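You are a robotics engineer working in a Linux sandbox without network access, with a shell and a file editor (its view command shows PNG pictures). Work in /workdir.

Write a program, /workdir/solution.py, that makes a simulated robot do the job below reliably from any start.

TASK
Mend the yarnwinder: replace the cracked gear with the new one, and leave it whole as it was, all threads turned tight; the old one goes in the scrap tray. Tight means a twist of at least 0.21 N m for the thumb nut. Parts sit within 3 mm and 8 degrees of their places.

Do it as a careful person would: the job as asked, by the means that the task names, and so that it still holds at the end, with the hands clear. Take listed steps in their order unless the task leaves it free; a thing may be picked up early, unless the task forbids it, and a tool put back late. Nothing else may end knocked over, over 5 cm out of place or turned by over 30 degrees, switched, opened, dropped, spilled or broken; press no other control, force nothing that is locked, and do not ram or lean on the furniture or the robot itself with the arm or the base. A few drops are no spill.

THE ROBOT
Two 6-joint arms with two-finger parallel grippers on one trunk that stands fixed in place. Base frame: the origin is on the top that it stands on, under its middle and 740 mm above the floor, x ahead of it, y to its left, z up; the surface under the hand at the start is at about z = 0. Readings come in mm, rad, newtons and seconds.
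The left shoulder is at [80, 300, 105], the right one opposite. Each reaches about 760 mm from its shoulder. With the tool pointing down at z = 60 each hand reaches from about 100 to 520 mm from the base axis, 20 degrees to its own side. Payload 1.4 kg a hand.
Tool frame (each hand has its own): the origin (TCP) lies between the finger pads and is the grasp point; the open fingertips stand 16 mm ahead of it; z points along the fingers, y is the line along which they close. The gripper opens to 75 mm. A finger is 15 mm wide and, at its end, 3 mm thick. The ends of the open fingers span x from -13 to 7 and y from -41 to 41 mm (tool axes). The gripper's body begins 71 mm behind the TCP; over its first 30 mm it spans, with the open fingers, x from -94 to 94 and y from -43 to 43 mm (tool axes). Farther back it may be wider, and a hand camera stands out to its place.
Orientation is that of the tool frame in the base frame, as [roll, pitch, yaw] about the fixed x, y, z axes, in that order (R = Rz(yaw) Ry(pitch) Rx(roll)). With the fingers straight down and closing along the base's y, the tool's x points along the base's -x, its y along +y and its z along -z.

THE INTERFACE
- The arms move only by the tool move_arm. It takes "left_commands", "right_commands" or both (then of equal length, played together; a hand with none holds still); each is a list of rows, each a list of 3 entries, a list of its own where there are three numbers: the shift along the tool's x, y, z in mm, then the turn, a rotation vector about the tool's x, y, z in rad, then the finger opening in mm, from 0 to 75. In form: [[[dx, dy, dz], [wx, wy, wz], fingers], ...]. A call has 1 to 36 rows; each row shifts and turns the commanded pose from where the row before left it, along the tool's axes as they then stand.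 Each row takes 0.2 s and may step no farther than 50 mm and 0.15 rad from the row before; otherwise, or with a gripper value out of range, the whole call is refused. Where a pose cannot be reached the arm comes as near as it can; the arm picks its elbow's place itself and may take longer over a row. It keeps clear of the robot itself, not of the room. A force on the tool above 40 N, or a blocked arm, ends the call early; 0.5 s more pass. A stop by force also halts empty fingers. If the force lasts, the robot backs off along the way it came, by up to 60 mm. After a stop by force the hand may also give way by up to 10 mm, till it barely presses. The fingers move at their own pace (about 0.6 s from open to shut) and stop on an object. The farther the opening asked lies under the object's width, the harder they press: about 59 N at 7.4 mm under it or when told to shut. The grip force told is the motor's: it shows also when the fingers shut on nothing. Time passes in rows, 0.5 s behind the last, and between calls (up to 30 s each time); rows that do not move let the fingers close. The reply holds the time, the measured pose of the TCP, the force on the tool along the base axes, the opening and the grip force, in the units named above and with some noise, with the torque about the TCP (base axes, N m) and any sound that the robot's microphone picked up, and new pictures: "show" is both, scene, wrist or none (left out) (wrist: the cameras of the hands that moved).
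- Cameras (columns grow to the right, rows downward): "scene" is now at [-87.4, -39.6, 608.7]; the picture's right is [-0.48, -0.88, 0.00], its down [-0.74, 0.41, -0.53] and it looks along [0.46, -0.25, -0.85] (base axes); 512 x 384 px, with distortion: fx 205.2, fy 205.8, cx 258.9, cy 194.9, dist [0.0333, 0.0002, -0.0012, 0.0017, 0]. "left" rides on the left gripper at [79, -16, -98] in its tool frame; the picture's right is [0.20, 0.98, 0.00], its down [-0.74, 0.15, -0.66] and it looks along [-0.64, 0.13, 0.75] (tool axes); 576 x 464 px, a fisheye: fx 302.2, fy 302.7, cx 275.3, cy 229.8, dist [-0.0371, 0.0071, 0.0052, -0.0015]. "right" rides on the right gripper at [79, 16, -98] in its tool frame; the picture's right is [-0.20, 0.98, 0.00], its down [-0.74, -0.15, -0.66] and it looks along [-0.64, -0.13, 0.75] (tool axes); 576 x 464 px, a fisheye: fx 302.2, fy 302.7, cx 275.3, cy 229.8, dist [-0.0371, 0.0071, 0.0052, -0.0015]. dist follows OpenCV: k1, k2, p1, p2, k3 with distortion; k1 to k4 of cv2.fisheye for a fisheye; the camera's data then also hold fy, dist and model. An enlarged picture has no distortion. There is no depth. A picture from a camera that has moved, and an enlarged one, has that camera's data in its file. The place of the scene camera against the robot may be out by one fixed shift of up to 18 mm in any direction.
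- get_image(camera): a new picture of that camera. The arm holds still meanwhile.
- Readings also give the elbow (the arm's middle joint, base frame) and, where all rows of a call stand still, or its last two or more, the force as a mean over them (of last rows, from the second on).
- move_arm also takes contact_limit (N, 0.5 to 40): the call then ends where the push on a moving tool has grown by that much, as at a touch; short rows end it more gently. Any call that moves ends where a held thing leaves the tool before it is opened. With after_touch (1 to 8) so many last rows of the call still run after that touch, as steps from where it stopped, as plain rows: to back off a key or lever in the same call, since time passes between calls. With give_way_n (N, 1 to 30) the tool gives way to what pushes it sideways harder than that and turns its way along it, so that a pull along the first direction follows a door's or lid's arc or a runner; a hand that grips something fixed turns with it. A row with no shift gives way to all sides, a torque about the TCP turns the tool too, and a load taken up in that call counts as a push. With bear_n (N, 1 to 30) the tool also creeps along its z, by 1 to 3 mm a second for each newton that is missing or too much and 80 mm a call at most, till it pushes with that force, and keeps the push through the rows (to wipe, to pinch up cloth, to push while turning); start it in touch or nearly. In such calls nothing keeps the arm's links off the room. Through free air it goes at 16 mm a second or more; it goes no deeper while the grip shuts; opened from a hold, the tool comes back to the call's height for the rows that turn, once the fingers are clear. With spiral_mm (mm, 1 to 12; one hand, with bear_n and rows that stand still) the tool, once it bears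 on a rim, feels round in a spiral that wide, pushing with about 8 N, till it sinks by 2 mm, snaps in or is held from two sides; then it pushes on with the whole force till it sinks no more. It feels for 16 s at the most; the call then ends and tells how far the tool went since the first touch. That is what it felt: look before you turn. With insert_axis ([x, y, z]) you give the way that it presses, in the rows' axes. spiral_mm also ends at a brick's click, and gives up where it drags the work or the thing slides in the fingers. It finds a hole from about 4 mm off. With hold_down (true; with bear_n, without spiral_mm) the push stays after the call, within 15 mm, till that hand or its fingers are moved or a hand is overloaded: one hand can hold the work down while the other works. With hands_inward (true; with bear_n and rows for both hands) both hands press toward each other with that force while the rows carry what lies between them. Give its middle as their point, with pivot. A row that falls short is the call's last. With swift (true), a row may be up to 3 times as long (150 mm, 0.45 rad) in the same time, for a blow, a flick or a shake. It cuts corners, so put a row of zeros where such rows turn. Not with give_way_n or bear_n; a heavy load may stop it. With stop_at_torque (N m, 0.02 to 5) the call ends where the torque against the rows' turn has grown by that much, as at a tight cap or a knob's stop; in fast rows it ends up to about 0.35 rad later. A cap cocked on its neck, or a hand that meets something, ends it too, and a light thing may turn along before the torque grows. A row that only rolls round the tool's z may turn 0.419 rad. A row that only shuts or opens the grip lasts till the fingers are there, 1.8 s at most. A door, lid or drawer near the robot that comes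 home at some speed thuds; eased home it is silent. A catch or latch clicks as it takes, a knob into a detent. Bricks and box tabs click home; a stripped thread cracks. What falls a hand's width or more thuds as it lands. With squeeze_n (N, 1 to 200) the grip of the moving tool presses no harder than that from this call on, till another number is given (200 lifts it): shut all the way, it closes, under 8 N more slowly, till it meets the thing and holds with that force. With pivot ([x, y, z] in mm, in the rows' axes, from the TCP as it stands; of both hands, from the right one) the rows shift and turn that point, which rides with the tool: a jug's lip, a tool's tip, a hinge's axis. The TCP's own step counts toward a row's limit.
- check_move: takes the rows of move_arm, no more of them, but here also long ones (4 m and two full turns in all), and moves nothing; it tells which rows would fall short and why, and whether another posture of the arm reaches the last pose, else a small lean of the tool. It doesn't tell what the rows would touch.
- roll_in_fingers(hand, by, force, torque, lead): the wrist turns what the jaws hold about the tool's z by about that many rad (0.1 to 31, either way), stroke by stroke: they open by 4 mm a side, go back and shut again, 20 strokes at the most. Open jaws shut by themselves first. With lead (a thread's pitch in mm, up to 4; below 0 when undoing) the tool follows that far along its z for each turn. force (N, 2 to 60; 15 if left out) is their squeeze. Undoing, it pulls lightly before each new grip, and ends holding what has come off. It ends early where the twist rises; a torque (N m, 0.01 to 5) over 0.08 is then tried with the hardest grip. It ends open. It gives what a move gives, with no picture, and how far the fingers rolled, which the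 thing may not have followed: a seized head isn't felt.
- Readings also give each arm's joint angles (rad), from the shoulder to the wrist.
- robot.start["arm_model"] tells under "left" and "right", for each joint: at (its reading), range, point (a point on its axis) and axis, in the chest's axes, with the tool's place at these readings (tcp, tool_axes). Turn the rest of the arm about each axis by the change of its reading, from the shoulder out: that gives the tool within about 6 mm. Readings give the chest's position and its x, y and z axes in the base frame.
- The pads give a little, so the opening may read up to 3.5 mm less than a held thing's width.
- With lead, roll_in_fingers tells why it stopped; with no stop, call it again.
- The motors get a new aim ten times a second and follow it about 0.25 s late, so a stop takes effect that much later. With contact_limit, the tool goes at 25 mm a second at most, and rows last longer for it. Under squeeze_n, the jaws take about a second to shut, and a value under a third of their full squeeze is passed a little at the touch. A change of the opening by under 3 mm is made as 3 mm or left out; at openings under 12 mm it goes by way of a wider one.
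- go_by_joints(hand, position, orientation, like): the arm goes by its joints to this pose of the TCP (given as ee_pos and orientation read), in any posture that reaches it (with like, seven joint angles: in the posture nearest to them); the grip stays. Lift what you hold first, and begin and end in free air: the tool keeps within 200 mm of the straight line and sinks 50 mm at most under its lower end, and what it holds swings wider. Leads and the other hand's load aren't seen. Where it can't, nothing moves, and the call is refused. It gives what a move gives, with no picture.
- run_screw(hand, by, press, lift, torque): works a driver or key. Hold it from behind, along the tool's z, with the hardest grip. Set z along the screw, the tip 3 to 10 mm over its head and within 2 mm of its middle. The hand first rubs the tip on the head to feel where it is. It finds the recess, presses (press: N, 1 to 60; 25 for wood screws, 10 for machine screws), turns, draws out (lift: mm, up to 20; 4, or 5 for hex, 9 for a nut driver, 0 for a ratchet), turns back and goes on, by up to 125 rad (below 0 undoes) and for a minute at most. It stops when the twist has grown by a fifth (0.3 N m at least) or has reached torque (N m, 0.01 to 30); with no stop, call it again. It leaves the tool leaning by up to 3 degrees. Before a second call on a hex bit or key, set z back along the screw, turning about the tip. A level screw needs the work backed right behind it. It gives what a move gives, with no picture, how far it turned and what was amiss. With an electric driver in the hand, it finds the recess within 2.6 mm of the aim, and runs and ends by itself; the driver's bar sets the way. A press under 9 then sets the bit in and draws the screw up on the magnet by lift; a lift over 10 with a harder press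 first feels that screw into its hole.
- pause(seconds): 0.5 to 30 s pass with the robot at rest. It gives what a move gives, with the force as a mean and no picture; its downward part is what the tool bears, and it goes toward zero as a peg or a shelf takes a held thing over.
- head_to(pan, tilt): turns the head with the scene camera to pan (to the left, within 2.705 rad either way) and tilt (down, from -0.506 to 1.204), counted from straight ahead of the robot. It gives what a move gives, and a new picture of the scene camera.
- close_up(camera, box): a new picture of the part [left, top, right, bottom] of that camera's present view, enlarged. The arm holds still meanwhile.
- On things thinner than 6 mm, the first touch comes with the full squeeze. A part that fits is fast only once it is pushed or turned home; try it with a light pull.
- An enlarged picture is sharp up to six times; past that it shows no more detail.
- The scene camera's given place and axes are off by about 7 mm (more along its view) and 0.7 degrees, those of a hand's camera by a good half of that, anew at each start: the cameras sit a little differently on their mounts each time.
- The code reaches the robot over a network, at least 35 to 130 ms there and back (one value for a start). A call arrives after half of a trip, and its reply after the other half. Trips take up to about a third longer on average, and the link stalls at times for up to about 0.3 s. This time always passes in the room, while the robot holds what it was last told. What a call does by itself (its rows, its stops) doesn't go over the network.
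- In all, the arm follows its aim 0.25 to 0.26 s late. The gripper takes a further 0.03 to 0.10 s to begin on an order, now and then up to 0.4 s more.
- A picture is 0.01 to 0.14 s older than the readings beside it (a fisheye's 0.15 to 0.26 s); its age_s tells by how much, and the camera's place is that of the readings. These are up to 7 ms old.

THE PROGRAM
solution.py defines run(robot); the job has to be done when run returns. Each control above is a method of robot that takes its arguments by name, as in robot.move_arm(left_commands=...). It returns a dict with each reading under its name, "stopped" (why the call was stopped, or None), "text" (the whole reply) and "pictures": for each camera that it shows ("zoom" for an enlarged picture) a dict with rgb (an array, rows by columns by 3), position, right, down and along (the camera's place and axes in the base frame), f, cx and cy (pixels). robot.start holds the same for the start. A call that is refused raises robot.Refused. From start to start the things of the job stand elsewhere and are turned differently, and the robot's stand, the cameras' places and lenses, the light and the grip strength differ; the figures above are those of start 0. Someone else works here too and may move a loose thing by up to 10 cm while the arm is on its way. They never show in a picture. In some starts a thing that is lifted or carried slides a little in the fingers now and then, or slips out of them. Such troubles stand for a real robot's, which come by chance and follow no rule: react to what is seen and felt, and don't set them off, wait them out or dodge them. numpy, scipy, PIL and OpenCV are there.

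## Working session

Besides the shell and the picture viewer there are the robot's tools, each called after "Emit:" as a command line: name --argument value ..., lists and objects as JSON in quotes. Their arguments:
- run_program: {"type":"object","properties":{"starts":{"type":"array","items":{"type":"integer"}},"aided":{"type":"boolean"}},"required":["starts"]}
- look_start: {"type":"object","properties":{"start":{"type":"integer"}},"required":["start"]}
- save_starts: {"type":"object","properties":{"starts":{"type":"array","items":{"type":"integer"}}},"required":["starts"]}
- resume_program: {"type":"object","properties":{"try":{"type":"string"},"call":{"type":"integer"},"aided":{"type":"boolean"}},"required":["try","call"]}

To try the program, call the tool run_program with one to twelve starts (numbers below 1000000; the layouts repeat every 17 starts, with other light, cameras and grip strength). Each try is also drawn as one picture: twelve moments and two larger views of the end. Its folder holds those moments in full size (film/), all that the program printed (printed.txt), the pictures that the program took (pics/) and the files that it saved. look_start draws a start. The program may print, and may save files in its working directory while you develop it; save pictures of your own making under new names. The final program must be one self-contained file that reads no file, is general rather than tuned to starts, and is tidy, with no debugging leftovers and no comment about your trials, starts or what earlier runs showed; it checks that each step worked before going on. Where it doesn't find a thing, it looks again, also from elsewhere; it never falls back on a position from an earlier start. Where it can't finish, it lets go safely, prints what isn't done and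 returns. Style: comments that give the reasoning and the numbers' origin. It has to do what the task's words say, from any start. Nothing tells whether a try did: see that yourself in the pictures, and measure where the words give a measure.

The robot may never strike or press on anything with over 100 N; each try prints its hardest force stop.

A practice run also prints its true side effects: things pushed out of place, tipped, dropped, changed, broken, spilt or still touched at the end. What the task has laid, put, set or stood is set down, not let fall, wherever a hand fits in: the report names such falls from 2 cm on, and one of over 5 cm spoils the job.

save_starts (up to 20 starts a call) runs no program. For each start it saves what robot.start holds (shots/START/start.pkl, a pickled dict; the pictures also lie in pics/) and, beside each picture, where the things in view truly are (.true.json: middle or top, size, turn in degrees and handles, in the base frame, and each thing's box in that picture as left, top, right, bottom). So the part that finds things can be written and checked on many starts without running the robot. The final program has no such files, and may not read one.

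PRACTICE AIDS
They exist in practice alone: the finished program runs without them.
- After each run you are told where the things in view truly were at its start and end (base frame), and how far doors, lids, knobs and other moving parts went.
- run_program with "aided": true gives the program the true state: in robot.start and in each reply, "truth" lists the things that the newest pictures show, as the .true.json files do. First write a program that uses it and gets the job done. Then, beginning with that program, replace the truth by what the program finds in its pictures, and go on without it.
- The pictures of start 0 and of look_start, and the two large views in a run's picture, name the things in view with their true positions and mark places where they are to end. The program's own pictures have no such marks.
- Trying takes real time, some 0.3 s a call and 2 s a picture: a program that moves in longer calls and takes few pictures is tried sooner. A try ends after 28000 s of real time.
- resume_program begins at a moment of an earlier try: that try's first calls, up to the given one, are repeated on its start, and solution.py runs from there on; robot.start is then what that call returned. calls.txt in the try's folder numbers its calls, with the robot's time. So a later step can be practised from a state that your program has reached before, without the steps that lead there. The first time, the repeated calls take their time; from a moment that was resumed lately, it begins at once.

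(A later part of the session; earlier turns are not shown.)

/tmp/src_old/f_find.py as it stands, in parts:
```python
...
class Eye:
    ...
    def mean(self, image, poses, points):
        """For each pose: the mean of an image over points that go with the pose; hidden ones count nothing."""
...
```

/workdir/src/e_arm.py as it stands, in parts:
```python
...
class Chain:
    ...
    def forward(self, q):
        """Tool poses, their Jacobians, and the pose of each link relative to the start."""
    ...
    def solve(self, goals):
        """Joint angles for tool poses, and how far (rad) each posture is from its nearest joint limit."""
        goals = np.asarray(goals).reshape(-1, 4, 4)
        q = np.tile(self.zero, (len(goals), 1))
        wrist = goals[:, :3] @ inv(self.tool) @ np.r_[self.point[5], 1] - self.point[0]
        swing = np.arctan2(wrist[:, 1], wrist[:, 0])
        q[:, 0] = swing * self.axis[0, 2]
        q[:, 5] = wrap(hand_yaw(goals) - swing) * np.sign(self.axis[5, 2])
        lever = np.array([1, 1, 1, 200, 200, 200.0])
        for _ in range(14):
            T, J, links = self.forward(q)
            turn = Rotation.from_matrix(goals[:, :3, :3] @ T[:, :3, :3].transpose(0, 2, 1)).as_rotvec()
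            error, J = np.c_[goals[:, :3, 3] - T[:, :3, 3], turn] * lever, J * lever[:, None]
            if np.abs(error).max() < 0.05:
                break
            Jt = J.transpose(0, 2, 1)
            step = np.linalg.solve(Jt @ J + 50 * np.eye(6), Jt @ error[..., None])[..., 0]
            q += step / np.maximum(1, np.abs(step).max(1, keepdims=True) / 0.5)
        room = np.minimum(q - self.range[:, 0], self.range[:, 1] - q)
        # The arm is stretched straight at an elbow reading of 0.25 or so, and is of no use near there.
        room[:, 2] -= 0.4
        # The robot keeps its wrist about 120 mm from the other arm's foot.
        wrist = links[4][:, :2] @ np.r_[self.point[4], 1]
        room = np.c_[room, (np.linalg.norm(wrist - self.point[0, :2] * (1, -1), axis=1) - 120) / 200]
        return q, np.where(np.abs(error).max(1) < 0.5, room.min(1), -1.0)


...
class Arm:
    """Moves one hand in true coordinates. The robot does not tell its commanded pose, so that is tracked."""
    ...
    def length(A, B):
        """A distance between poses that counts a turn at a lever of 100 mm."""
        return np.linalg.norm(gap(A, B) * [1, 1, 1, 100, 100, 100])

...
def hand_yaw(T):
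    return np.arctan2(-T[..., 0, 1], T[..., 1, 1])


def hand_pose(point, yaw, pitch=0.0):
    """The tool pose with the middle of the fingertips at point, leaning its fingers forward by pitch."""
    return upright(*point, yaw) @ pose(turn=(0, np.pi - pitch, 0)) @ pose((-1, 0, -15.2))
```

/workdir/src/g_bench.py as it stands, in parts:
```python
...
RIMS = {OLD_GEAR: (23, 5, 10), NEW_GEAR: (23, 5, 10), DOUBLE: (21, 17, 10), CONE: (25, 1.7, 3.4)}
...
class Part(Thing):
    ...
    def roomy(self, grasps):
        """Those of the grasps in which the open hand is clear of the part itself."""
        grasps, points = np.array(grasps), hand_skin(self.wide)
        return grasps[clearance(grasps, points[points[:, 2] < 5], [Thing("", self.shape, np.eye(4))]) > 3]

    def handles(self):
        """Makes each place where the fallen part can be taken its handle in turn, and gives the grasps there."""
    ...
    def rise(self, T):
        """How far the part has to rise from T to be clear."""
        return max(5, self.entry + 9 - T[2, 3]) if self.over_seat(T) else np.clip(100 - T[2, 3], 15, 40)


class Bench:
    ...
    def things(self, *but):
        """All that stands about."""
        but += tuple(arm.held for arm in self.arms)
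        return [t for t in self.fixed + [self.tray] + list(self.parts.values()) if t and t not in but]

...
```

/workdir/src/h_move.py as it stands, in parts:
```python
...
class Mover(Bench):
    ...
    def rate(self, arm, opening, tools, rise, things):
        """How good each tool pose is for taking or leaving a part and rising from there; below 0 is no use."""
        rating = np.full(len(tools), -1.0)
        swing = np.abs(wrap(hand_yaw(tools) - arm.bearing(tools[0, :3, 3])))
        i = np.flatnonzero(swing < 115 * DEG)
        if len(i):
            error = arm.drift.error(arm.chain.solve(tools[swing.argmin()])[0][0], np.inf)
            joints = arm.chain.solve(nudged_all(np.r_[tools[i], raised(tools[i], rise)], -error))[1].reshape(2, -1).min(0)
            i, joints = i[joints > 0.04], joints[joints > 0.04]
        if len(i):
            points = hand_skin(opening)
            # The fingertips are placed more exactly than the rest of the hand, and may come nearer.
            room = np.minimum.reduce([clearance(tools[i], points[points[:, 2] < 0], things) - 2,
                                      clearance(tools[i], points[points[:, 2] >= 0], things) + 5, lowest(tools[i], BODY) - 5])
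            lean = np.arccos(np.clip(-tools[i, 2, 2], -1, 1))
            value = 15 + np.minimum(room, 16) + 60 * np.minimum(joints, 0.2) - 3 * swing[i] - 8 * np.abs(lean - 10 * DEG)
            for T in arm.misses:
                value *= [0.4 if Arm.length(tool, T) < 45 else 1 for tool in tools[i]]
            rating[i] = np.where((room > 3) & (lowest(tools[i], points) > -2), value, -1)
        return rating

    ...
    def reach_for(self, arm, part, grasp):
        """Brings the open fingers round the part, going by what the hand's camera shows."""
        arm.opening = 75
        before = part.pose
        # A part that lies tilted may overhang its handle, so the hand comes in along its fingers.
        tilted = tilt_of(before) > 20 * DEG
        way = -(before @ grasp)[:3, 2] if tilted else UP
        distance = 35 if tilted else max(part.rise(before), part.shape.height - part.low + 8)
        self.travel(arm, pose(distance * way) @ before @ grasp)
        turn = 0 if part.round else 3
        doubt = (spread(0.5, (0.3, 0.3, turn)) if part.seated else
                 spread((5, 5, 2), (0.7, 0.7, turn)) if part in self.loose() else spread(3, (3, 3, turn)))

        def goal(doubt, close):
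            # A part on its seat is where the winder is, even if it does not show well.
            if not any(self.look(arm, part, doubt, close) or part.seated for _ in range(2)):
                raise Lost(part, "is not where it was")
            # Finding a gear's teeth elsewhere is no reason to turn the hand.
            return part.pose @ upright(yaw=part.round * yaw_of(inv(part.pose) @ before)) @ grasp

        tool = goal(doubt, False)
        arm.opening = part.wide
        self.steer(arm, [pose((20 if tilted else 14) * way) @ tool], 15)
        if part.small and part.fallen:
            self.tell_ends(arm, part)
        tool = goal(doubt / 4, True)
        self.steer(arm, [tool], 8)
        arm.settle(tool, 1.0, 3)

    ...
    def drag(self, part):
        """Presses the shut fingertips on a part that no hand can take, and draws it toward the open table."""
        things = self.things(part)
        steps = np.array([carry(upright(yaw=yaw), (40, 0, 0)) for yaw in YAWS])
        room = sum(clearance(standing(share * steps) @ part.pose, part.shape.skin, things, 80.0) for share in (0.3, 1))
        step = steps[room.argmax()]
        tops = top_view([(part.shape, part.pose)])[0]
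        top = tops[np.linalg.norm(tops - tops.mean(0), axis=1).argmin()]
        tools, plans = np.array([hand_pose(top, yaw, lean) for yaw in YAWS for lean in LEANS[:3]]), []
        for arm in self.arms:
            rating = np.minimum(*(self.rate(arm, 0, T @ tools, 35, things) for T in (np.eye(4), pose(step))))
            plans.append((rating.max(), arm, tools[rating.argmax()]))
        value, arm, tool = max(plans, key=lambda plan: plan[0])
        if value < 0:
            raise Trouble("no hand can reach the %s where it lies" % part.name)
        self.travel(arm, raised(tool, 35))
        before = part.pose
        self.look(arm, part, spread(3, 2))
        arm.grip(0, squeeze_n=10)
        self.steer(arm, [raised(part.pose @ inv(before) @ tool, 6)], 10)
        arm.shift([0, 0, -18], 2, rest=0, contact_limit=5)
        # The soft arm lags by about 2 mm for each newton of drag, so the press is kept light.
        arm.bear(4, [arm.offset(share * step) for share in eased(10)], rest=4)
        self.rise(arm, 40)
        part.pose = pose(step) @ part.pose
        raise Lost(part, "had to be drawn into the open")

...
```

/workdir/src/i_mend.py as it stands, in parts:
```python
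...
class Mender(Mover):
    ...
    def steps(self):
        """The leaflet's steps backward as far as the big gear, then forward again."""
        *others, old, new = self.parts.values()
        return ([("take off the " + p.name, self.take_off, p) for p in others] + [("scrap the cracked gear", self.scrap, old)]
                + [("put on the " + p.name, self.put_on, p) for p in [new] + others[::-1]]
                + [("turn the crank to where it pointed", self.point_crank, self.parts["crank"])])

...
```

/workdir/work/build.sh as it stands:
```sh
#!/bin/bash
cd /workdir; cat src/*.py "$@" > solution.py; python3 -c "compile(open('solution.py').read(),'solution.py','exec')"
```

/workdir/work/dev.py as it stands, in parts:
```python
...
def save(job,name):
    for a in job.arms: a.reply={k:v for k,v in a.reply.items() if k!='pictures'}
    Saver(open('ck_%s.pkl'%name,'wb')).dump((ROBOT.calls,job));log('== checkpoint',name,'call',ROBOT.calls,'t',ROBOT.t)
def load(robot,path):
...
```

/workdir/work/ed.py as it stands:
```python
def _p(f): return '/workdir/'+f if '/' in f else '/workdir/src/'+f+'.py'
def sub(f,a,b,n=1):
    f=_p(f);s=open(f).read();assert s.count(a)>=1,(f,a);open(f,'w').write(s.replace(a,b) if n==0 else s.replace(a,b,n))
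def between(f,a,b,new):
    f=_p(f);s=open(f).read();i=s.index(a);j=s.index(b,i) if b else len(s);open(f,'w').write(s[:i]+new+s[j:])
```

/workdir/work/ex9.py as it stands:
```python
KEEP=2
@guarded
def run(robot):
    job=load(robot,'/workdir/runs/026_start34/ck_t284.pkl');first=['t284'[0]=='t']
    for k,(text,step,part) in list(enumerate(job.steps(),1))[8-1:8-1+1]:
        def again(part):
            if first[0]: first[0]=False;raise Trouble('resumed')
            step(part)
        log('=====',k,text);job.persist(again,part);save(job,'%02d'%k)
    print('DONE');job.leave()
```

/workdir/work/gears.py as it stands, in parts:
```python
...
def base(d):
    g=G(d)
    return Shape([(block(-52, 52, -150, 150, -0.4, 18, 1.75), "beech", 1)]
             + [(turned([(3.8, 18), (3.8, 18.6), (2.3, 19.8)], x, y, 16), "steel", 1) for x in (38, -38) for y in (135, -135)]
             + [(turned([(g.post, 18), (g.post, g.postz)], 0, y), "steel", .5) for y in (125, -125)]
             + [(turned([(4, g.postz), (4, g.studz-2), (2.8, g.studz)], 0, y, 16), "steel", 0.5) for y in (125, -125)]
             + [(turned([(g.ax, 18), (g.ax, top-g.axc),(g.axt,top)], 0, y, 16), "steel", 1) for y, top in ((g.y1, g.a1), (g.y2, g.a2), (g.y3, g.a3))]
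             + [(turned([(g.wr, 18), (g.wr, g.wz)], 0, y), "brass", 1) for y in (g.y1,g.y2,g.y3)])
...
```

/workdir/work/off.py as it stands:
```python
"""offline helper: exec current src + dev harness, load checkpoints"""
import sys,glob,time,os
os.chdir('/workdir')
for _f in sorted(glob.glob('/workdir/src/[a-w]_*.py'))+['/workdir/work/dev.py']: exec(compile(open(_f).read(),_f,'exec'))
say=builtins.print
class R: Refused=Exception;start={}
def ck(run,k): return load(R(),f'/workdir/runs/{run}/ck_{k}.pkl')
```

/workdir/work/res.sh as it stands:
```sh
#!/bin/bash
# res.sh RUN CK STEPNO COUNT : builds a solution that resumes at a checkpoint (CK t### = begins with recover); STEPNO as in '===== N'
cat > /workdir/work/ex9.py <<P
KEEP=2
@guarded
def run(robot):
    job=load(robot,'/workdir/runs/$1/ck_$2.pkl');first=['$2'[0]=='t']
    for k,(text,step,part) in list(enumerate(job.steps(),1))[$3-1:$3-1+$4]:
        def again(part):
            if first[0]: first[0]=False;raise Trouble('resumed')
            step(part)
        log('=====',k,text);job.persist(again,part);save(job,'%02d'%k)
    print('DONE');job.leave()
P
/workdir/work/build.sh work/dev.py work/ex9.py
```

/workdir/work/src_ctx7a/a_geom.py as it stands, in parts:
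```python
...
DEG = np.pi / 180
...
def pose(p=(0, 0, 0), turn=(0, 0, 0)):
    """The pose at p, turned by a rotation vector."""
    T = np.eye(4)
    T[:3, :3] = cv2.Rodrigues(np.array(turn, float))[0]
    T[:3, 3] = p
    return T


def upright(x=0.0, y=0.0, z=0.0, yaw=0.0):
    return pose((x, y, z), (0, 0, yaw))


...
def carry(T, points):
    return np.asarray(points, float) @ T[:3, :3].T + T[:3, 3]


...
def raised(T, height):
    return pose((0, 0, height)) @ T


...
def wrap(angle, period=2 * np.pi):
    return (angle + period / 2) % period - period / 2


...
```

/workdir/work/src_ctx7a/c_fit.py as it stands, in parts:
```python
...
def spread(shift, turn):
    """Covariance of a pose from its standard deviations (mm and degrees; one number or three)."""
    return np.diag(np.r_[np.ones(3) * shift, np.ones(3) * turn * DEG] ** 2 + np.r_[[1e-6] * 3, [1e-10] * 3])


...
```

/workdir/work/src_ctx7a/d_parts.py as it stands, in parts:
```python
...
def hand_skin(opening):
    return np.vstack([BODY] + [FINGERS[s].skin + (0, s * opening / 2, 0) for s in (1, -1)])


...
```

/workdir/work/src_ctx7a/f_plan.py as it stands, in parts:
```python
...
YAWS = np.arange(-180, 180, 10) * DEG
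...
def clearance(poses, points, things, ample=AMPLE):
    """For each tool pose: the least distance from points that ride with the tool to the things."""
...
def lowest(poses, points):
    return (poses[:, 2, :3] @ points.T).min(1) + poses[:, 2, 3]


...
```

```bash
cd /workdir; cat > work/t19.py <<'E'
exec(open('/workdir/work/off.py').read())
import re
out,ql,rl=pickle.load(open('/workdir/runs/030_start34/map.pkl','rb'))
job=ck('026_start34','03');arm=job.arms[0]
T=np.array([o[0] for o in out]);q=np.array([o[1] for o in out]);txt=[o[2] for o in out]
body=np.array(["robot's body" in t for t in txt]);oth=np.array(["other arm" in t for t in txt]);short=np.array(['short' in t for t in txt])
say(body.sum(),oth.sum(),short.sum(),len(T));say(txt[0][:300]);say([t[:300] for t,b in zip(txt,body) if b][:3]);say([t[:300] for t,b,s in zip(txt,body,short) if s and not b][:2])
room=clearance(T,hand_skin(40),[job.fixed[0]],200.)
_,_,links=arm.chain.forward(q)
J=np.stack([ (l[:,:3,:3]@p)+l[:,:3,3] for l,p in zip(links,arm.chain.point)],1)
say(arm.chain.point)
rt=np.linalg.norm(T[:,:2,3]-(60,-300),axis=1);rw=np.linalg.norm(J[:,4,:2]-(60,-300),axis=1)
for k in np.argsort(-room):
    if body[k] and room[k]>3: say(T[k,:3,3].round(),'yaw %d lean %d'%(hand_yaw(T[k])/DEG,np.arccos(-T[k,2,2])/DEG+.5),'room %.0f rt %.0f rw %.0f'%(room[k],rt[k],rw[k]),re.findall(r'short by ([\d.]+)',txt[k]),q[k].round(2),J[k,4].round())
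say('ok with small room',np.sort(room[~body&~oth])[:30].round())
E
python3 work/t19.py 2>&1 | cut -c1-420 | head -90
```

```text
163 0 175 900
right hand would fall short: row 2, 3 (row 2: the arm would meet the robot's body; short by 10.0 mm and 0.175 rad; no clear posture reaches the last pose from here; it does with the tool turned by [0.157, 0.07, 0.209] rad about the base axes)
["right hand would fall short: row 2, 3 (row 2: the arm would meet the robot's body; short by 10.0 mm and 0.175 rad; no clear posture reaches the last pose from here; it does with the tool turned by [0.157, 0.07, 0.209] rad about the base axes)", "right hand would fall short: row 2, 3 (row 2: the arm would meet the robot's body; short by 56.0 mm and 0.087 rad; no clear posture reaches the last pose from here)", "righ
['right hand would fall short: row 2, 3 (row 2: joint 6 at its end (1 is at the shoulder); short by 111.0 mm and 1.658 rad; another posture of the arm reaches the last pose)', 'right hand would fall short: row 2, 3 (row 2: joint 6 at its end (1 is at the shoulder); short by 142.0 mm and 1.553 rad; no clear posture reaches the last pose from here; it does with the tool turned by [0.244, -0.07, -0.052] rad about the ba
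[[  60.  -300.1   64.1]
 [  80.  -300.   105. ]
 [  98.9 -299.9  368.4]
 [ 351.1 -298.6  370.8]
 [ 391.  -298.4  297. ]
 [ 351.6 -298.3  261.5]]
[  34. -517.   49.] yaw 157 lean 50 room 78 rt 218 rw 267 ['180.0'] [-2.4   0.24  2.33  1.04  0.8   0.95] [-136. -481.  105.]
[  64. -141.   54.] yaw 19 lean 20 room 48 rt 159 rw 253 ['37.0'] [ 1.11 -0.07  2.29  1.17  1.33  0.73] [173. -74. 185.]
[  65. -150.   54.] yaw 0 lean 30 room 40 rt 150 rw 194 ['97.0'] [ 1.83 -0.39  2.43  1.25  2.08  1.86] [  10. -113.  214.]
[  29. -467.   14.] yaw -175 lean 40 room 40 rt 170 rw 282 ['126.0'] [-2.33  0.34  2.25  1.11  1.13  0.59] [-135. -503.   92.]
[  37. -155.   55.] yaw -150 lean 0 room 39 rt 147 rw 178 ['177.0'] [ 2.03 -0.52  2.48  1.18  1.57 -1.62] [ -19. -141.  222.]
[  81. -459.   35.] yaw -179 lean 10 room 37 rt 161 rw 208 ['4.0'] [-1.88 -0.32  2.5   1.02  1.41  1.24] [  -3. -498.  189.]
[ 170. -410.   33.] yaw -145 lean 30 room 36 rt 156 rw 217 ['12.0'] [-1.52 -0.11  2.51  1.02  1.13  0.96] [  72. -517.  143.]
[  57. -464.   18.] yaw -13 lean 0 room 36 rt 164 rw 219 ['35.0'] [-1.35 -0.28  2.5   0.92  1.57 -1.11] [ 109. -513.  184.]
[ 139. -455.   17.] yaw -169 lean 20 room 36 rt 174 rw 214 ['12.0'] [-1.67 -0.2   2.56  0.88  1.24  1.27] [  39. -513.  154.]
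[  36. -137.   55.] yaw 27 lean 20 room 36 rt 165 rw 200 ['47.0'] [ 1.81 -0.45  2.43  1.07  1.91  1.31] [  13. -106.  229.]
[  43. -165.   89.] yaw -160 lean 50 room 36 rt 136 rw 215 ['168.0'] [ 2.67  0.03  2.41  1.38  2.16 -0.59] [-132. -202.  137.]
[  27. -458.   52.] yaw -49 lean 40 room 34 rt 161 rw 170 ['203.0'] [-2.24 -0.6   2.58  1.01  0.89 -1.33] [ -45. -433.  214.]
[  54. -182.   91.] yaw 150 lean 40 room 33 rt 118 rw 258 ['144.0'] [ 2.17  0.11  2.19  1.49  1.86 -0.36] [-86. -87. 166.]
[  36. -140.   18.] yaw 176 lean 10 room 32 rt 161 rw 230 ['182.0'] [ 2.1  -0.17  2.47  0.94  1.72 -0.97] [ -55. -101.  170.]
[  30. -431.   54.] yaw -19 lean 30 room 31 rt 134 rw 176 ['171.0'] [-2.13 -0.48  2.47  1.27  1.06 -1.83] [ -33. -450.  215.]
[ 149. -406.   32.] yaw 29 lean 40 room 30 rt 138 rw 183 ['6.0'] [-1.39 -0.34  2.54  1.22  0.92 -2.01] [  92. -480.  177.]
[  43. -458.   18.] yaw -13 lean 10 room 30 rt 159 rw 201 ['73.0'] [-1.59 -0.38  2.54  0.94  1.4  -1.35] [  56. -501.  191.]
[  93. -165.   52.] yaw 7 lean 40 room 30 rt 139 rw 171 ['70.0'] [ 1.88 -0.48  2.53  1.25  2.26  1.8 ] [   9. -137.  202.]
[  81. -120.   18.] yaw -171 lean 10 room 30 rt 181 rw 216 ['164.0'] [ 1.86 -0.26  2.53  0.89  1.74 -1.42] [ -2. -93. 173.]
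[  97. -149.   32.] yaw 156 lean 40 room 29 rt 155 rw 198 ['92.0'] [ 0.86 -0.29  2.5   1.17  0.91 -1.95] [ 189. -149.  179.]
[  96. -141.   18.] yaw -12 lean 10 room 28 rt 163 rw 218 ['26.0'] [ 0.93 -0.23  2.51  0.93  1.41  1.15] [ 190. -125.  171.]
[ 108. -181.   55.] yaw -26 lean 0 room 28 rt 129 rw 172 ['59.0'] [ 0.85 -0.55  2.5   1.19  1.57  1.32] [ 174. -171.  222.]
[ 112. -433.   52.] yaw -133 lean 40 room 27 rt 142 rw 169 ['12.0'] [-0.66 -0.52  2.54  1.2   2.27  1.69] [ 193. -403.  205.]
[ 138. -173.   35.] yaw 135 lean 10 room 27 rt 149 rw 219 ['5.0'] [ 1.42 -0.25  2.45  1.04  1.71 -0.94] [ 93. -84. 187.]
[ 172. -416.   49.] yaw -150 lean 50 room 26 rt 161 rw 227 ['6.0'] [-1.69  0.17  2.46  1.14  0.91  0.71] [  33. -525.   99.]
[  83. -427.   51.] yaw -124 lean 40 room 26 rt 129 rw 281 ['53.0'] [-1.8   0.28  2.17  1.35  1.34  0.29] [  -4. -573.  126.]
[  83. -427.   55.] yaw 19 lean 10 room 25 rt 129 rw 167 ['56.0'] [-1.28 -0.57  2.49  1.23  1.4  -1.62] [ 108. -460.  226.]
[  49. -424.   55.] yaw -10 lean 0 room 24 rt 124 rw 175 ['76.0'] [-1.34 -0.53  2.49  1.18  1.57 -1.15] [ 101. -470.  222.]
[ 113. -159.   35.] yaw 166 lean 10 room 24 rt 151 rw 189 ['87.0'] [ 1.31 -0.45  2.51  1.09  1.4  -1.6 ] [ 109. -117.  206.]
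[ 168. -429.   29.] yaw -157 lean 50 room 23 rt 168 rw 225 ['10.0'] [-1.76  0.22  2.5   1.    0.88  0.77] [  18. -521.   81.]
[  48. -157.   35.] yaw -154 lean 10 room 23 rt 143 rw 176 ['180.0'] [ 2.17 -0.48  2.59  1.06  1.74 -1.4 ] [ -40. -155.  190.]
[ 182. -337.   55.] yaw -105 lean 0 room 23 rt 128 rw 176 ['7.0'] [-0.62 -0.53  2.49  1.18  1.57  1.22] [ 203. -403.  222.]
[ 189. -328.   55.] yaw 60 lean 20 room 22 rt 132 rw 168 ['3.0'] [-0.33 -0.59  2.5   1.17  1.23 -1.37] [ 219. -354.  229.]
[ 192. -261.   52.] yaw -49 lean 40 room 22 rt 137 rw 166 ['6.0'] [ 0.84 -0.53  2.54  1.23  2.26  1.74] [ 170. -176.  204.]
[ 140. -396.   54.] yaw -146 lean 20 room 21 rt 125 rw 188 ['5.0'] [-1.59 -0.36  2.51  1.19  1.28  0.95] [  57. -488.  187.]
[  71. -179.   49.] yaw -172 lean 50 room 20 rt 121 rw 205 ['162.0'] [ 2.52  0.14  2.51  1.21  2.11 -0.53] [-107. -181.   96.]
[ 124. -198.   49.] yaw -14 lean 50 room 20 rt 120 rw 251 ['10.0'] [0.28 0.32 2.3  1.32 1.17 0.37] [ 301. -230.   94.]
[  89. -130.   18.] yaw 155 lean 20 room 20 rt 173 rw 209 ['85.0'] [ 1.31 -0.35  2.53  0.9   1.23 -1.39] [113. -98. 191.]
[  96. -179.   91.] yaw -31 lean 40 room 19 rt 127 rw 198 ['4.0'] [ 0.3  -0.18  2.44  1.39  1.07  0.72] [ 249. -242.  171.]
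[ 133. -146.   31.] yaw 175 lean 40 room 19 rt 170 rw 215 ['59.0'] [ 1.96 -0.01  2.56  0.95  2.18 -0.99] [ -21. -101.  116.]
[  34. -116.   16.] yaw -172 lean 30 room 19 rt 186 rw 261 ['225.0'] [ 2.28  0.11  2.38  0.96  2.   -0.91] [-110. -102.  126.]
[  34. -178.   94.] yaw 155 lean 20 room 19 rt 125 rw 237 ['141.0'] [ 2.19 -0.17  2.22  1.4   1.74 -0.5 ] [ -77. -107.  223.]
[ 187. -331.   35.] yaw 95 lean 0 room 18 rt 131 rw 163 ['9.0'] [ 0.11 -0.58  2.59  1.13  1.57 -1.56] [ 222. -283.  202.]
[ 129. -398.   55.] yaw -151 lean 0 room 18 rt 120 rw 162 ['32.0'] [-1.32 -0.59  2.52  1.22  1.57  1.33] [ 100. -457.  222.]
[ 124. -430.   33.] yaw -165 lean 30 room 18 rt 145 rw 206 ['36.0'] [-1.9  -0.15  2.55  1.04  1.14  0.93] [  -6. -495.  143.]
[  94. -437.   35.] yaw -178 lean 10 room 18 rt 141 rw 184 ['61.0'] [-1.84 -0.43  2.57  1.06  1.4   1.27] [  12. -478.  189.]
[ 171. -250.   55.] yaw -73 lean 0 room 18 rt 122 rw 163 ['15.0'] [ 0.06 -0.59  2.52  1.22  1.57  1.35] [ 223. -290.  222.]
[ 107. -185.   51.] yaw 177 lean 40 room 17 rt 124 rw 188 ['115.0'] [ 2.22 -0.13  2.58  1.18  2.08 -0.74] [ -54. -151.  131.]
[ 139. -213.   49.] yaw -31 lean 50 room 16 rt 117 rw 240 ['7.0'] [0.03 0.28 2.35 1.3  1.14 0.4 ] [ 300. -294.   94.]
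[  49. -436.   34.] yaw -4 lean 30 room 16 rt 136 rw 183 ['105.0'] [-1.97 -0.4   2.52  1.21  1.08 -1.94] [ -11. -468.  193.]
[ 181. -300.   17.] yaw -92 lean 20 room 15 rt 121 rw 191 ['12.0'] [-0.7  -0.26  2.61  1.01  1.3   0.88] [ 206. -423.  150.]
[  73. -443.   29.] yaw 173 lean 50 room 15 rt 144 rw 220 ['148.0'] [-2.41  0.24  2.49  1.08  0.96  0.62] [-104. -446.   78.]
[ 143. -212.   34.] yaw -28 lean 30 room 14 rt 121 rw 157 ['51.0'] [ 1.2  -0.57  2.6   1.19  2.09  1.72] [ 117. -153.  197.]
[ 105. -429.   33.] yaw -127 lean 30 room 14 rt 137 rw 262 ['35.0'] [-1.7   0.13  2.3   1.18  1.32  0.47] [  27. -560.  137.]
[  89. -145.   55.] yaw 127 lean 0 room 14 rt 158 rw 229 ['40.0'] [ 1.56 -0.29  2.35  1.08  1.57 -0.67] [ 63. -71. 222.]
[ 173. -270.   17.] yaw -71 lean 20 room 14 rt 117 rw 196 ['12.0'] [-0.41 -0.23  2.59  1.02  1.31  0.81] [ 239. -378.  149.]
[  95. -416.   55.] yaw 34 lean 10 room 14 rt 121 rw 159 ['39.0'] [-0.67 -0.58  2.56  1.22  1.74 -1.27] [ 185. -399.  209.]
[  54. -413.   93.] yaw 168 lean 30 room 13 rt 113 rw 189 ['122.0'] [-2.53 -0.32  2.42  1.41  1.2   0.75] [ -94. -409.  200.]
[ 108. -166.   29.] yaw 162 lean 50 room 13 rt 142 rw 237 ['148.0'] [ 2.08  0.31  2.41  1.14  2.13 -0.55] [-56. -94.  76.]
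[ 105. -410.   55.] yaw 5 lean 20 room 12 rt 118 rw 154 ['41.0'] [-1.31 -0.66  2.53  1.21  1.23 -1.39] [ 100. -449.  228.]
[  63. -189.   49.] yaw 12 lean 50 room 12 rt 111 rw 239 ['78.0'] [0.75 0.28 2.35 1.31 1.17 0.36] [ 235. -137.   94.]
[  93. -425.   35.] yaw -142 lean 0 room 12 rt 130 rw 192 ['55.0'] [-1.59 -0.43  2.52  1.05  1.57  0.9 ] [  57. -492.  202.]
[  57. -161.   18.] yaw -8 lean 0 room 12 rt 139 rw 178 ['122.0'] [ 1.27 -0.47  2.61  1.    1.57  1.43] [ 112. -130.  185.]
[ 126. -205.   54.] yaw -39 lean 20 room 12 rt 116 rw 184 ['40.0'] [ 0.22 -0.38  2.52  1.21  1.3   0.89] [ 239. -260.  187.]
[ 134. -241.   93.] yaw -3 lean 30 room 12 rt 94 rw 236 ['9.0'] [ 0.26 -0.07  2.24  1.47  1.41  0.28] [ 288. -240.  196.]
[ 128. -239.   29.] yaw 21 lean 50 room 11 rt 91 rw 269 ['5.0'] [0.5  0.46 2.22 1.33 1.47 0.09] [ 295. -170.   72.]
[  52. -183.   95.] yaw 163 lean 10 room 11 rt 117 rw 197 ['128.0'] [ 2.08 -0.41  2.31  1.36  1.69 -0.76] [ -36. -128.  246.]
[ 119. -404.   35.] yaw -132 lean 20 room 11 rt 120 rw 155 ['43.0'] [-0.93 -0.64  2.6   1.12  1.91  1.37] [ 153. -424.  209.]
[  74. -170.   34.] yaw 145 lean 20 room 11 rt 131 rw 235 ['120.0'] [ 1.92 -0.09  2.4   1.11  1.77 -0.6 ] [-21. -79. 164.]
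[  74. -179.   35.] yaw -9 lean 10 room 11 rt 121 rw 161 ['99.0'] [ 1.34 -0.59  2.58  1.15  1.74  1.51] [  97. -143.  207.]
[ 141. -218.   14.] yaw 88 lean 40 room 11 rt 116 rw 269 ['19.0'] [ 1.21  0.35  2.27  1.19  1.79 -0.26] [156. -48.  89.]
[  44. -386.   49.] yaw -131 lean 50 room 10 rt 87 rw 260 ['117.0'] [-2.11  0.37  2.24  1.39  1.42  0.12] [ -72. -524.   92.]
[  65. -211.   93.] yaw 47 lean 30 room 10 rt 89 rw 233 ['46.0'] [ 1.12 -0.08  2.25  1.48  1.43  0.25] [162. -90. 196.]
[  46. -424.   34.] yaw -22 lean 20 room 10 rt 125 rw 216 ['65.0'] [-1.13 -0.17  2.47  1.1   1.8  -0.71] [ 153. -495.  165.]
[ 171. -265.   55.] yaw 101 lean 10 room 10 rt 116 rw 158 ['23.0'] [ 0.43 -0.63  2.51  1.22  1.4  -1.33] [ 204. -234.  228.]
[ 107. -424.   33.] yaw 24 lean 30 room 10 rt 133 rw 210 ['27.0'] [-0.44 -0.11  2.52  1.08  1.96 -0.8 ] [ 250. -389.  141.]
[ 126. -224.   91.] yaw -30 lean 40 room 10 rt 100 rw 218 ['33.0'] [ 0.02 -0.05  2.35  1.46  1.22  0.45] [ 278. -296.  167.]
[ 103. -220.   49.] yaw 32 lean 50 room 9 rt 90 rw 264 ['32.0'] [0.75 0.38 2.22 1.4  1.43 0.12] [ 252. -119.   92.]
[  96. -405.   55.] yaw 10 lean 20 room 9 rt 111 rw 149 ['58.0'] [-1.38 -0.66  2.53  1.28  1.22 -1.56] [  88. -446.  226.]
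[  72. -178.   34.] yaw -6 lean 30 room 9 rt 123 rw 171 ['104.0'] [ 1.82 -0.45  2.55  1.25  2.06  1.99] [  17. -135.  192.]
```

```bash
cd /workdir; cat > work/t20.py <<'E'
exec(open('/workdir/work/off.py').read())
import re
out,ql,rl=pickle.load(open('/workdir/runs/030_start34/map.pkl','rb'))
job=ck('026_start34','03');arm=job.arms[0]
T=np.array([o[0] for o in out]);q=np.array([o[1] for o in out]);txt=[o[2] for o in out]
body=np.array(["robot's body" in t for t in txt]);short=np.array([float((re.findall(r'short by ([\d.]+)',t) or [0])[0]) for t in txt])
ok=short==0;ok&=np.array(['short' not in t for t in txt]);bad=body&(short<16)
room=clearance(T,hand_skin(40),[job.fixed[0]],200.)
rt=np.linalg.norm(T[:,:2,3]-(60,-300),axis=1);sw=wrap(hand_yaw(T)-np.arctan2(T[:,1,3]+300,T[:,0,3]-60))
from PIL import Image,ImageDraw
im=Image.new('RGB',(1400,520),'white');d=ImageDraw.Draw(im)
for j,(x,y,xr,yr) in enumerate(((sw/DEG,rt,(-120,120),(60,240)),(q[:,2],room,(1.8,2.7),(-12,100)))):
    for k in range(len(T)):
        if ok[k] or bad[k]:
            u=j*700+20+(x[k]-xr[0])/(xr[1]-xr[0])*660;v=500-(y[k]-yr[0])/(yr[1]-yr[0])*480
            d.ellipse([u-3,v-3,u+3,v+3],fill='red' if bad[k] else 'green')
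    for yy in range(0,240,20):
        if yr[0]<=yy<=yr[1]: v=500-(yy-yr[0])/(yr[1]-yr[0])*480;d.text((j*700,v),str(yy),fill='black');d.line([j*700+20,v,j*700+680,v],fill='#ddd')
    for xx in np.linspace(*xr,7): d.text((j*700+20+(xx-xr[0])/(xr[1]-xr[0])*660,505),'%.2f'%xx,fill='black')
im.save('work/a.png')
say(arm.chain.range)
E
python3 work/t20.py
```

```text
[[-2.58  3.02]
 [-1.54  2.06]
 [ 0.03  3.05]
 [-1.54  1.54]
 [ 0.03  3.11]
 [-2.06  2.06]]
```

View /workdir/work/a.png

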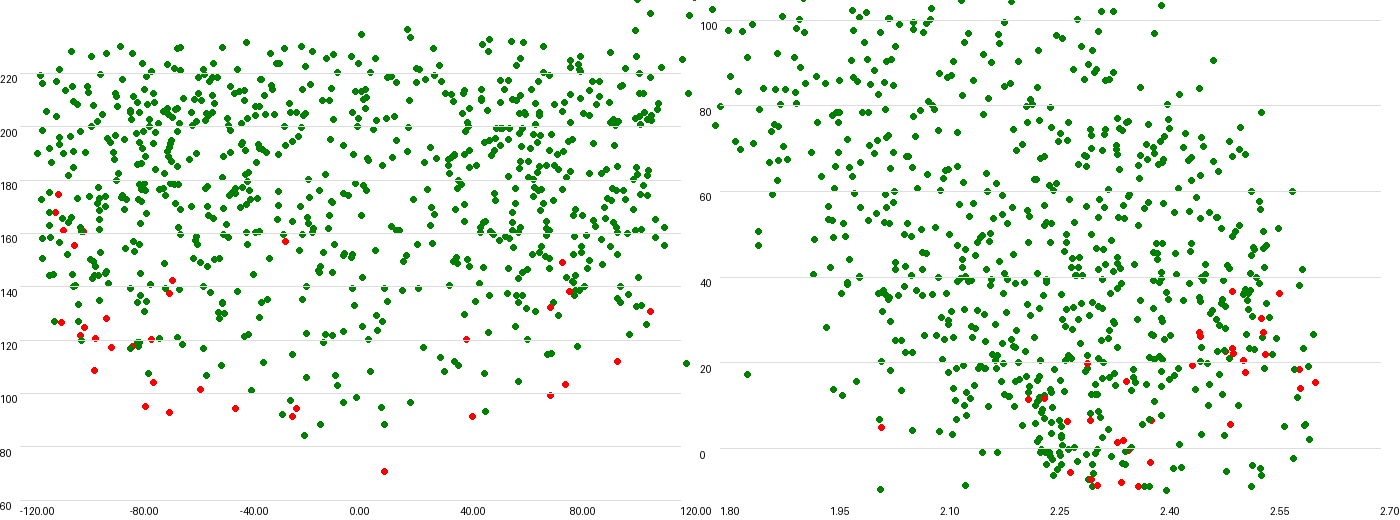

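```bash
cd /workdir; cp -r src work/src_ctx8a; python3 - <<'E'
exec(open('/workdir/work/ed.py').read())
sub('e_arm','''        # The robot keeps its wrist about 120 mm from the other arm's foot.
        wrist = links[4][:, :2] @ np.r_[self.point[4], 1]
        room = np.c_[room, (np.linalg.norm(wrist - self.point[0, :2] * (1, -1), axis=1) - 120) / 200]
''','''        # The robot keeps its wrist about 120 mm from the other arm's foot, and its fingers 100 mm from their own,
        # or more with the hand swung round (both from check_move).
        wrist, foot = links[4][:, :2] @ np.r_[self.point[4], 1], self.point[0, :2]
        room = np.c_[room, (np.linalg.norm(wrist - foot * (1, -1), axis=1) - 120) / 200,
                     (np.linalg.norm(T[:, :2, 3] - foot, axis=1) - 100 - 35 * np.abs(q[:, 5])) / 200]
''')
sub('h_move','''            for T in arm.misses:
                value *= [0.4 if Arm.length(tool, T) < 45 else 1 for tool in tools[i]]
            rating[i] = np.where((room > 3) & (lowest(tools[i], points) > -2), value, -1)
''','''            misses = np.array([sum(Arm.length(tool, T) < 45 for T in arm.misses) for tool in tools[i]])
            rating[i] = np.where((room > 3) & (lowest(tools[i], points) > -2) & (misses < 3), value * 0.4 ** misses, -1)
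''')
E
cat > work/t21.py <<'E'
exec(open('/workdir/work/off.py').read())
job=ck('026_start34','07');part=job.parts['cracked gear'];part.seated=False
W=job.base.pose
def rest(tilt):
    r=pose(turn=(tilt*DEG,0,0));return raised(r,-carry(r,part.shape.corners)[:,2].min())
def plans(extra):
    out=[]
    def hs():
        yield from part.handles()
        if extra:
            x,z,_=part.handle=RIMS[part.shape]
            for mis in (-25,25):
                g=np.array([upright(yaw=yaw) @ pose((x, 0, z), (0, (90+mis) * DEG, 0)) @ hand_pose((0, 0, 0), side * 90 * DEG) for yaw in YAWS for side in (1, -1)])
                part.handle=(x,z,26);yield part.roomy(g)
            part.handle=part.usual
    for h,grasps in enumerate(hs()):
        grasps = grasps[(part.pose @ grasps)[:, 2, 2] < -np.cos(55 * DEG)]
        for arm in job.arms if len(grasps) else ():
            r = job.rate(arm, part.wide, part.pose @ grasps, part.rise(part.pose), job.things(part))
            if r.max()>0: out.append(h)
    return out
rng=np.random.default_rng(0);res=[]
while len(res)<80:
    p=carry(W,(rng.uniform(-130,130),rng.uniform(-260,200),0))
    T=upright(*p,rng.uniform(0,6.28))@pose((0,15,0))@rest(120)
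    if clearance(T[None],part.shape.skin,job.things(part))[0]<0: continue
    part.pose=T;o=plans(True);res.append([h in o for h in range(5)])
res=np.array(res);say(res.mean(0),res[:,:3].any(1).mean(),res.any(1).mean())
E
time OMP_NUM_THREADS=1 python3 work/t21.py
```

```text
[0.46 0.44 0.46 0.   0.74] 0.6875 0.8
real	0m33.071s
user	0m31.121s
sys	0m1.936s
```

```bash
cd /workdir; python3 - <<'E'
exec(open('/workdir/work/ed.py').read())
sub('h_move','''        step = steps[room.argmax()]
''','''        # Within some 230 mm of an arm's foot, the hands have little choice of poses.
        room += sum(np.minimum(np.linalg.norm((steps + part.pose[:3, 3] - arm.chain.point[0])[:, :2], axis=1), 230) for arm in self.arms)
        step = steps[room.argmax()]
''')
sub('h_move','else spread(3, (3, 3, turn)))','else spread(4.5, (4, 4, turn)))')
E
work/res.sh 026_start34 t284 8 1
```

```text
(no output)
```

Emit:
resume_program --try "026_start34" --call 284 --aided true

```text
start 34: the program ran to its end; ended at 891 s after 197 calls; force stops 0; side effects: cw worn was dropped, not set down; picture: runs/031_start34/film.png
truly, at the start (base frame, mm): new gear middle [169.0, 28.0, 32.0], turned -160.0 degrees; double gear middle [270.0, -130.0, 38.0], turned -90.0 degrees; bridge bar middle [270.0, -130.0, 62.0], turned -90.0 degrees; crank middle [253.0, -78.0, 91.0], turned -90.0 degrees; yarn cone middle [270.0, -175.0, 112.0], turned -90.0 degrees; thumb nut middle [270.0, -5.0, 74.0], turned -90.0 degrees; thumb nut middle [270.0, -255.0, 74.0], turned -90.0 degrees; axle cap middle [270.0, -78.0, 93.0], turned -90.0 degrees; cracked gear middle [270.0, -78.0, 52.0], turned -90.0 degrees; scrap top [310.0, -500.0, 4.0], turned -90.0 degrees; scrap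 tray middle [310.0, -500.0, 14.0], turned -90.0 degrees; leaflet middle [471.0, -117.0, 133.0], turned -99.0 degrees
truly, at the end (base frame, mm): new gear middle [169.0, 28.0, 32.0], turned -160.0 degrees; double gear middle [180.0, -433.0, 18.0], turned -150.0 degrees; cone pinion middle [270.0, -176.0, 52.0], turned -90.0 degrees; bridge bar middle [166.0, 132.0, 6.0], turned 180.0 degrees; crank middle [117.0, -55.0, 22.0], turned -67.0 degrees; yarn cone middle [145.0, -136.0, 43.0], turned -1.0 degrees; thumb nut middle [227.0, 73.0, 8.0], turned -46.0 degrees; thumb nut middle [195.0, -504.0, 8.0], turned -136.0 degrees; axle cap middle [263.0, -371.0, 8.0], turned -150.0 degrees; cracked gear middle [129.0, -242.0, 22.0], turned 43.0 degrees; scrap top [310.0, -500.0, 4.0], turned -90.0 degrees; scrap tray middle [310.0, -500.0, 14.0], turned -90.0 degrees; leaflet middle [471.0, -117.0, 133.0], turned -99.0 degrees
#285 Setback: resumed.
#312 Setback: the cracked gear had to be drawn into the open.
#340 Setback: the cracked gear had to be drawn into the open.
#368 Setback: the cracked gear had to be drawn into the open.
#396 Setback: the cracked gear had to be drawn into the open.
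#424 Setback: the cracked gear had to be drawn into the open.
#461 Setback: the left arm did not get there: out of reach.
#469 Setback: the left arm did not get there: out of reach.
#477 Setback: the left arm did not get there: out of reach.
#479 Setback: no hand can reach the cracked gear where it lies.
#480 Setback: no hand can reach the cracked gear where it lies.
#481 Setback: no hand can reach the cracked gear where it lies.
#481 FAILED Trouble('a step has failed 12 times')
```

```bash
cd /workdir; grep -E "FOUND|touch|bear|PRINT|TROUBLE|out of reach" runs/031_start34/log.txt | sed -E 's/r-c \[[^]]*\]//; s/ +/ /g; s/\[ /[/g' | cut -c1-200 | tail -50
```

```text
PRINT Setback: resumed.
 TROUBLE #285 t0 r [240.1 -210.7 152.7] yaw 14 lean 10 F [2. 0. 0.] Mz 0.05 w 6.6
 FOUND cracked gear [222.5 -239.7 52. ] est-true [-0.2 1.2 0.6] yaw -125.5/117 tilt 136.9/137
 touch #310 t578 r [217.4 -248.8 74.6] yaw 70 lean 11 F [-3. -1. -1.] Mz -0.02 w 0.0
 bear #311 t582 r [235.7 -212.4 64.2] yaw 71 lean 11 F [0. -1. 1.] Mz 0.08 w 0.0
PRINT Setback: the cracked gear had to be drawn into the open.
 TROUBLE #312 t584 r [237.5 -211.5 102.9] yaw 71 lean 11 F [0. -0. -2.] Mz 0.04 w 0.0
 FOUND cracked gear [221.9 -235. 51.9] est-true [-0.3 1.7 0.5] yaw -110.3/113 tilt 136.9/137
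 touch #338 t637 r [217.1 -242.3 69.4] yaw 70 lean 11 F [-2. -2. -1.] Mz -0.06 w 0.0
 bear #339 t641 r [245.7 -215.4 57.4] yaw 70 lean 11 F [-0. -1. 1.] Mz 0.07 w 0.0
PRINT Setback: the cracked gear had to be drawn into the open.
 TROUBLE #340 t643 r [246.9 -214.7 95.2] yaw 70 lean 11 F [-0. -0. -2.] Mz 0.04 w 0.0
 FOUND cracked gear [212.5 -234.4 52.1] est-true [-0.1 2. 0.6] yaw -104.3/112 tilt 137.4/137
 touch #366 t694 r [210.1 -240.6 73.4] yaw 80 lean 0 F [-3. 0. -2.] Mz -0.03 w 0.0
 bear #367 t698 r [235. -210.4 57.3] yaw 81 lean 0 F [-1. -1. 1.] Mz 0.08 w 0.0
PRINT Setback: the cracked gear had to be drawn into the open.
 TROUBLE #368 t700 r [236.1 -209.1 95.2] yaw 81 lean 0 F [-0. -0. -2.] Mz 0.05 w 0.0
 FOUND cracked gear [213.5 -231.1 52.2] est-true [0.3 1.9 0.9] yaw -107.5/108 tilt 136.8/137
 touch #394 t752 r [209.1 -240.2 72.7] yaw 80 lean 10 F [-2. -0. -3.] Mz 0.02 w 0.0
 bear #395 t756 r [237.9 -212.8 61.9] yaw 81 lean 11 F [-1. -1. 1.] Mz 0.03 w 0.0
PRINT Setback: the cracked gear had to be drawn into the open.
 TROUBLE #396 t759 r [239.2 -213.2 99.1] yaw 81 lean 11 F [-0. 1. -2.] Mz -0.01 w 0.0
 FOUND cracked gear [212.4 -233.7 52.5] est-true [-0.3 2.8 0.9] yaw -103.8/112 tilt 137.3/137
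 touch #422 t809 r [207. -239.9 57.7] yaw -31 lean 10 F [-0. -0. 2.] Mz 0.0 w 0.0
 bear #423 t813 r [230.9 -208.4 46.8] yaw -30 lean 9 F [-2. -1. 2.] Mz 0.02 w 0.0
PRINT Setback: the cracked gear had to be drawn into the open.
 TROUBLE #424 t815 r [233. -207.5 83.5] yaw -30 lean 10 F [0. -0. -2.] Mz 0.04 w 0.0
 FOUND cracked gear [125.2 -256.1 38.9] est-true [-0.2 -0.4 0.2] yaw -178.2/133 tilt 121.4/120
 [461 move_arm] left hand out of reach, approached as far as the arm can: row 2 (row 2: the arm would meet the other arm; short by 4.0 mm and 0.0 rad)
PRINT Setback: the left arm did not get there: out of reach.
 TROUBLE #461 t862 l [135.3 -215.5 90.4] yaw 1 lean 32 F [0. -0. 1.] Mz -0.04 w 26.1
 [469 move_arm] left hand out of reach, approached as far as the arm can: row 2 (row 2: the arm would meet the other arm; short by 3.0 mm and 0.0 rad)
PRINT Setback: the left arm did not get there: out of reach.
 TROUBLE #469 t872 l [137.8 -221.8 82.1] yaw 1 lean 32 F [-3. 8. -2.] Mz -0.01 w 26.2
 [477 move_arm] left hand out of reach, approached as far as the arm can: row 2 (row 2: the arm would meet the other arm; short by 5.0 mm and 0.0 rad)
PRINT Setback: the left arm did not get there: out of reach.
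 TROUBLE #477 t882 l [135.3 -220.9 91.5] yaw 1 lean 33 F [0. 2. 2.] Mz -0.06 w 26.2
PRINT Setback: no hand can reach the cracked gear where it lies.
 TROUBLE #479 t886 l [134.7 -225. 138.9] yaw 1 lean 33 F [-2. 9. -3.] Mz -0.06 w 38.2
PRINT Setback: no hand can reach the cracked gear where it lies.
 TROUBLE #480 t888 l [135.1 -225. 138.6] yaw 1 lean 33 F [-2. 6. -2.] Mz -0.07 w 50.2
PRINT Setback: no hand can reach the cracked gear where it lies.
PRINT FAILED Trouble('a step has failed 12 times')
```

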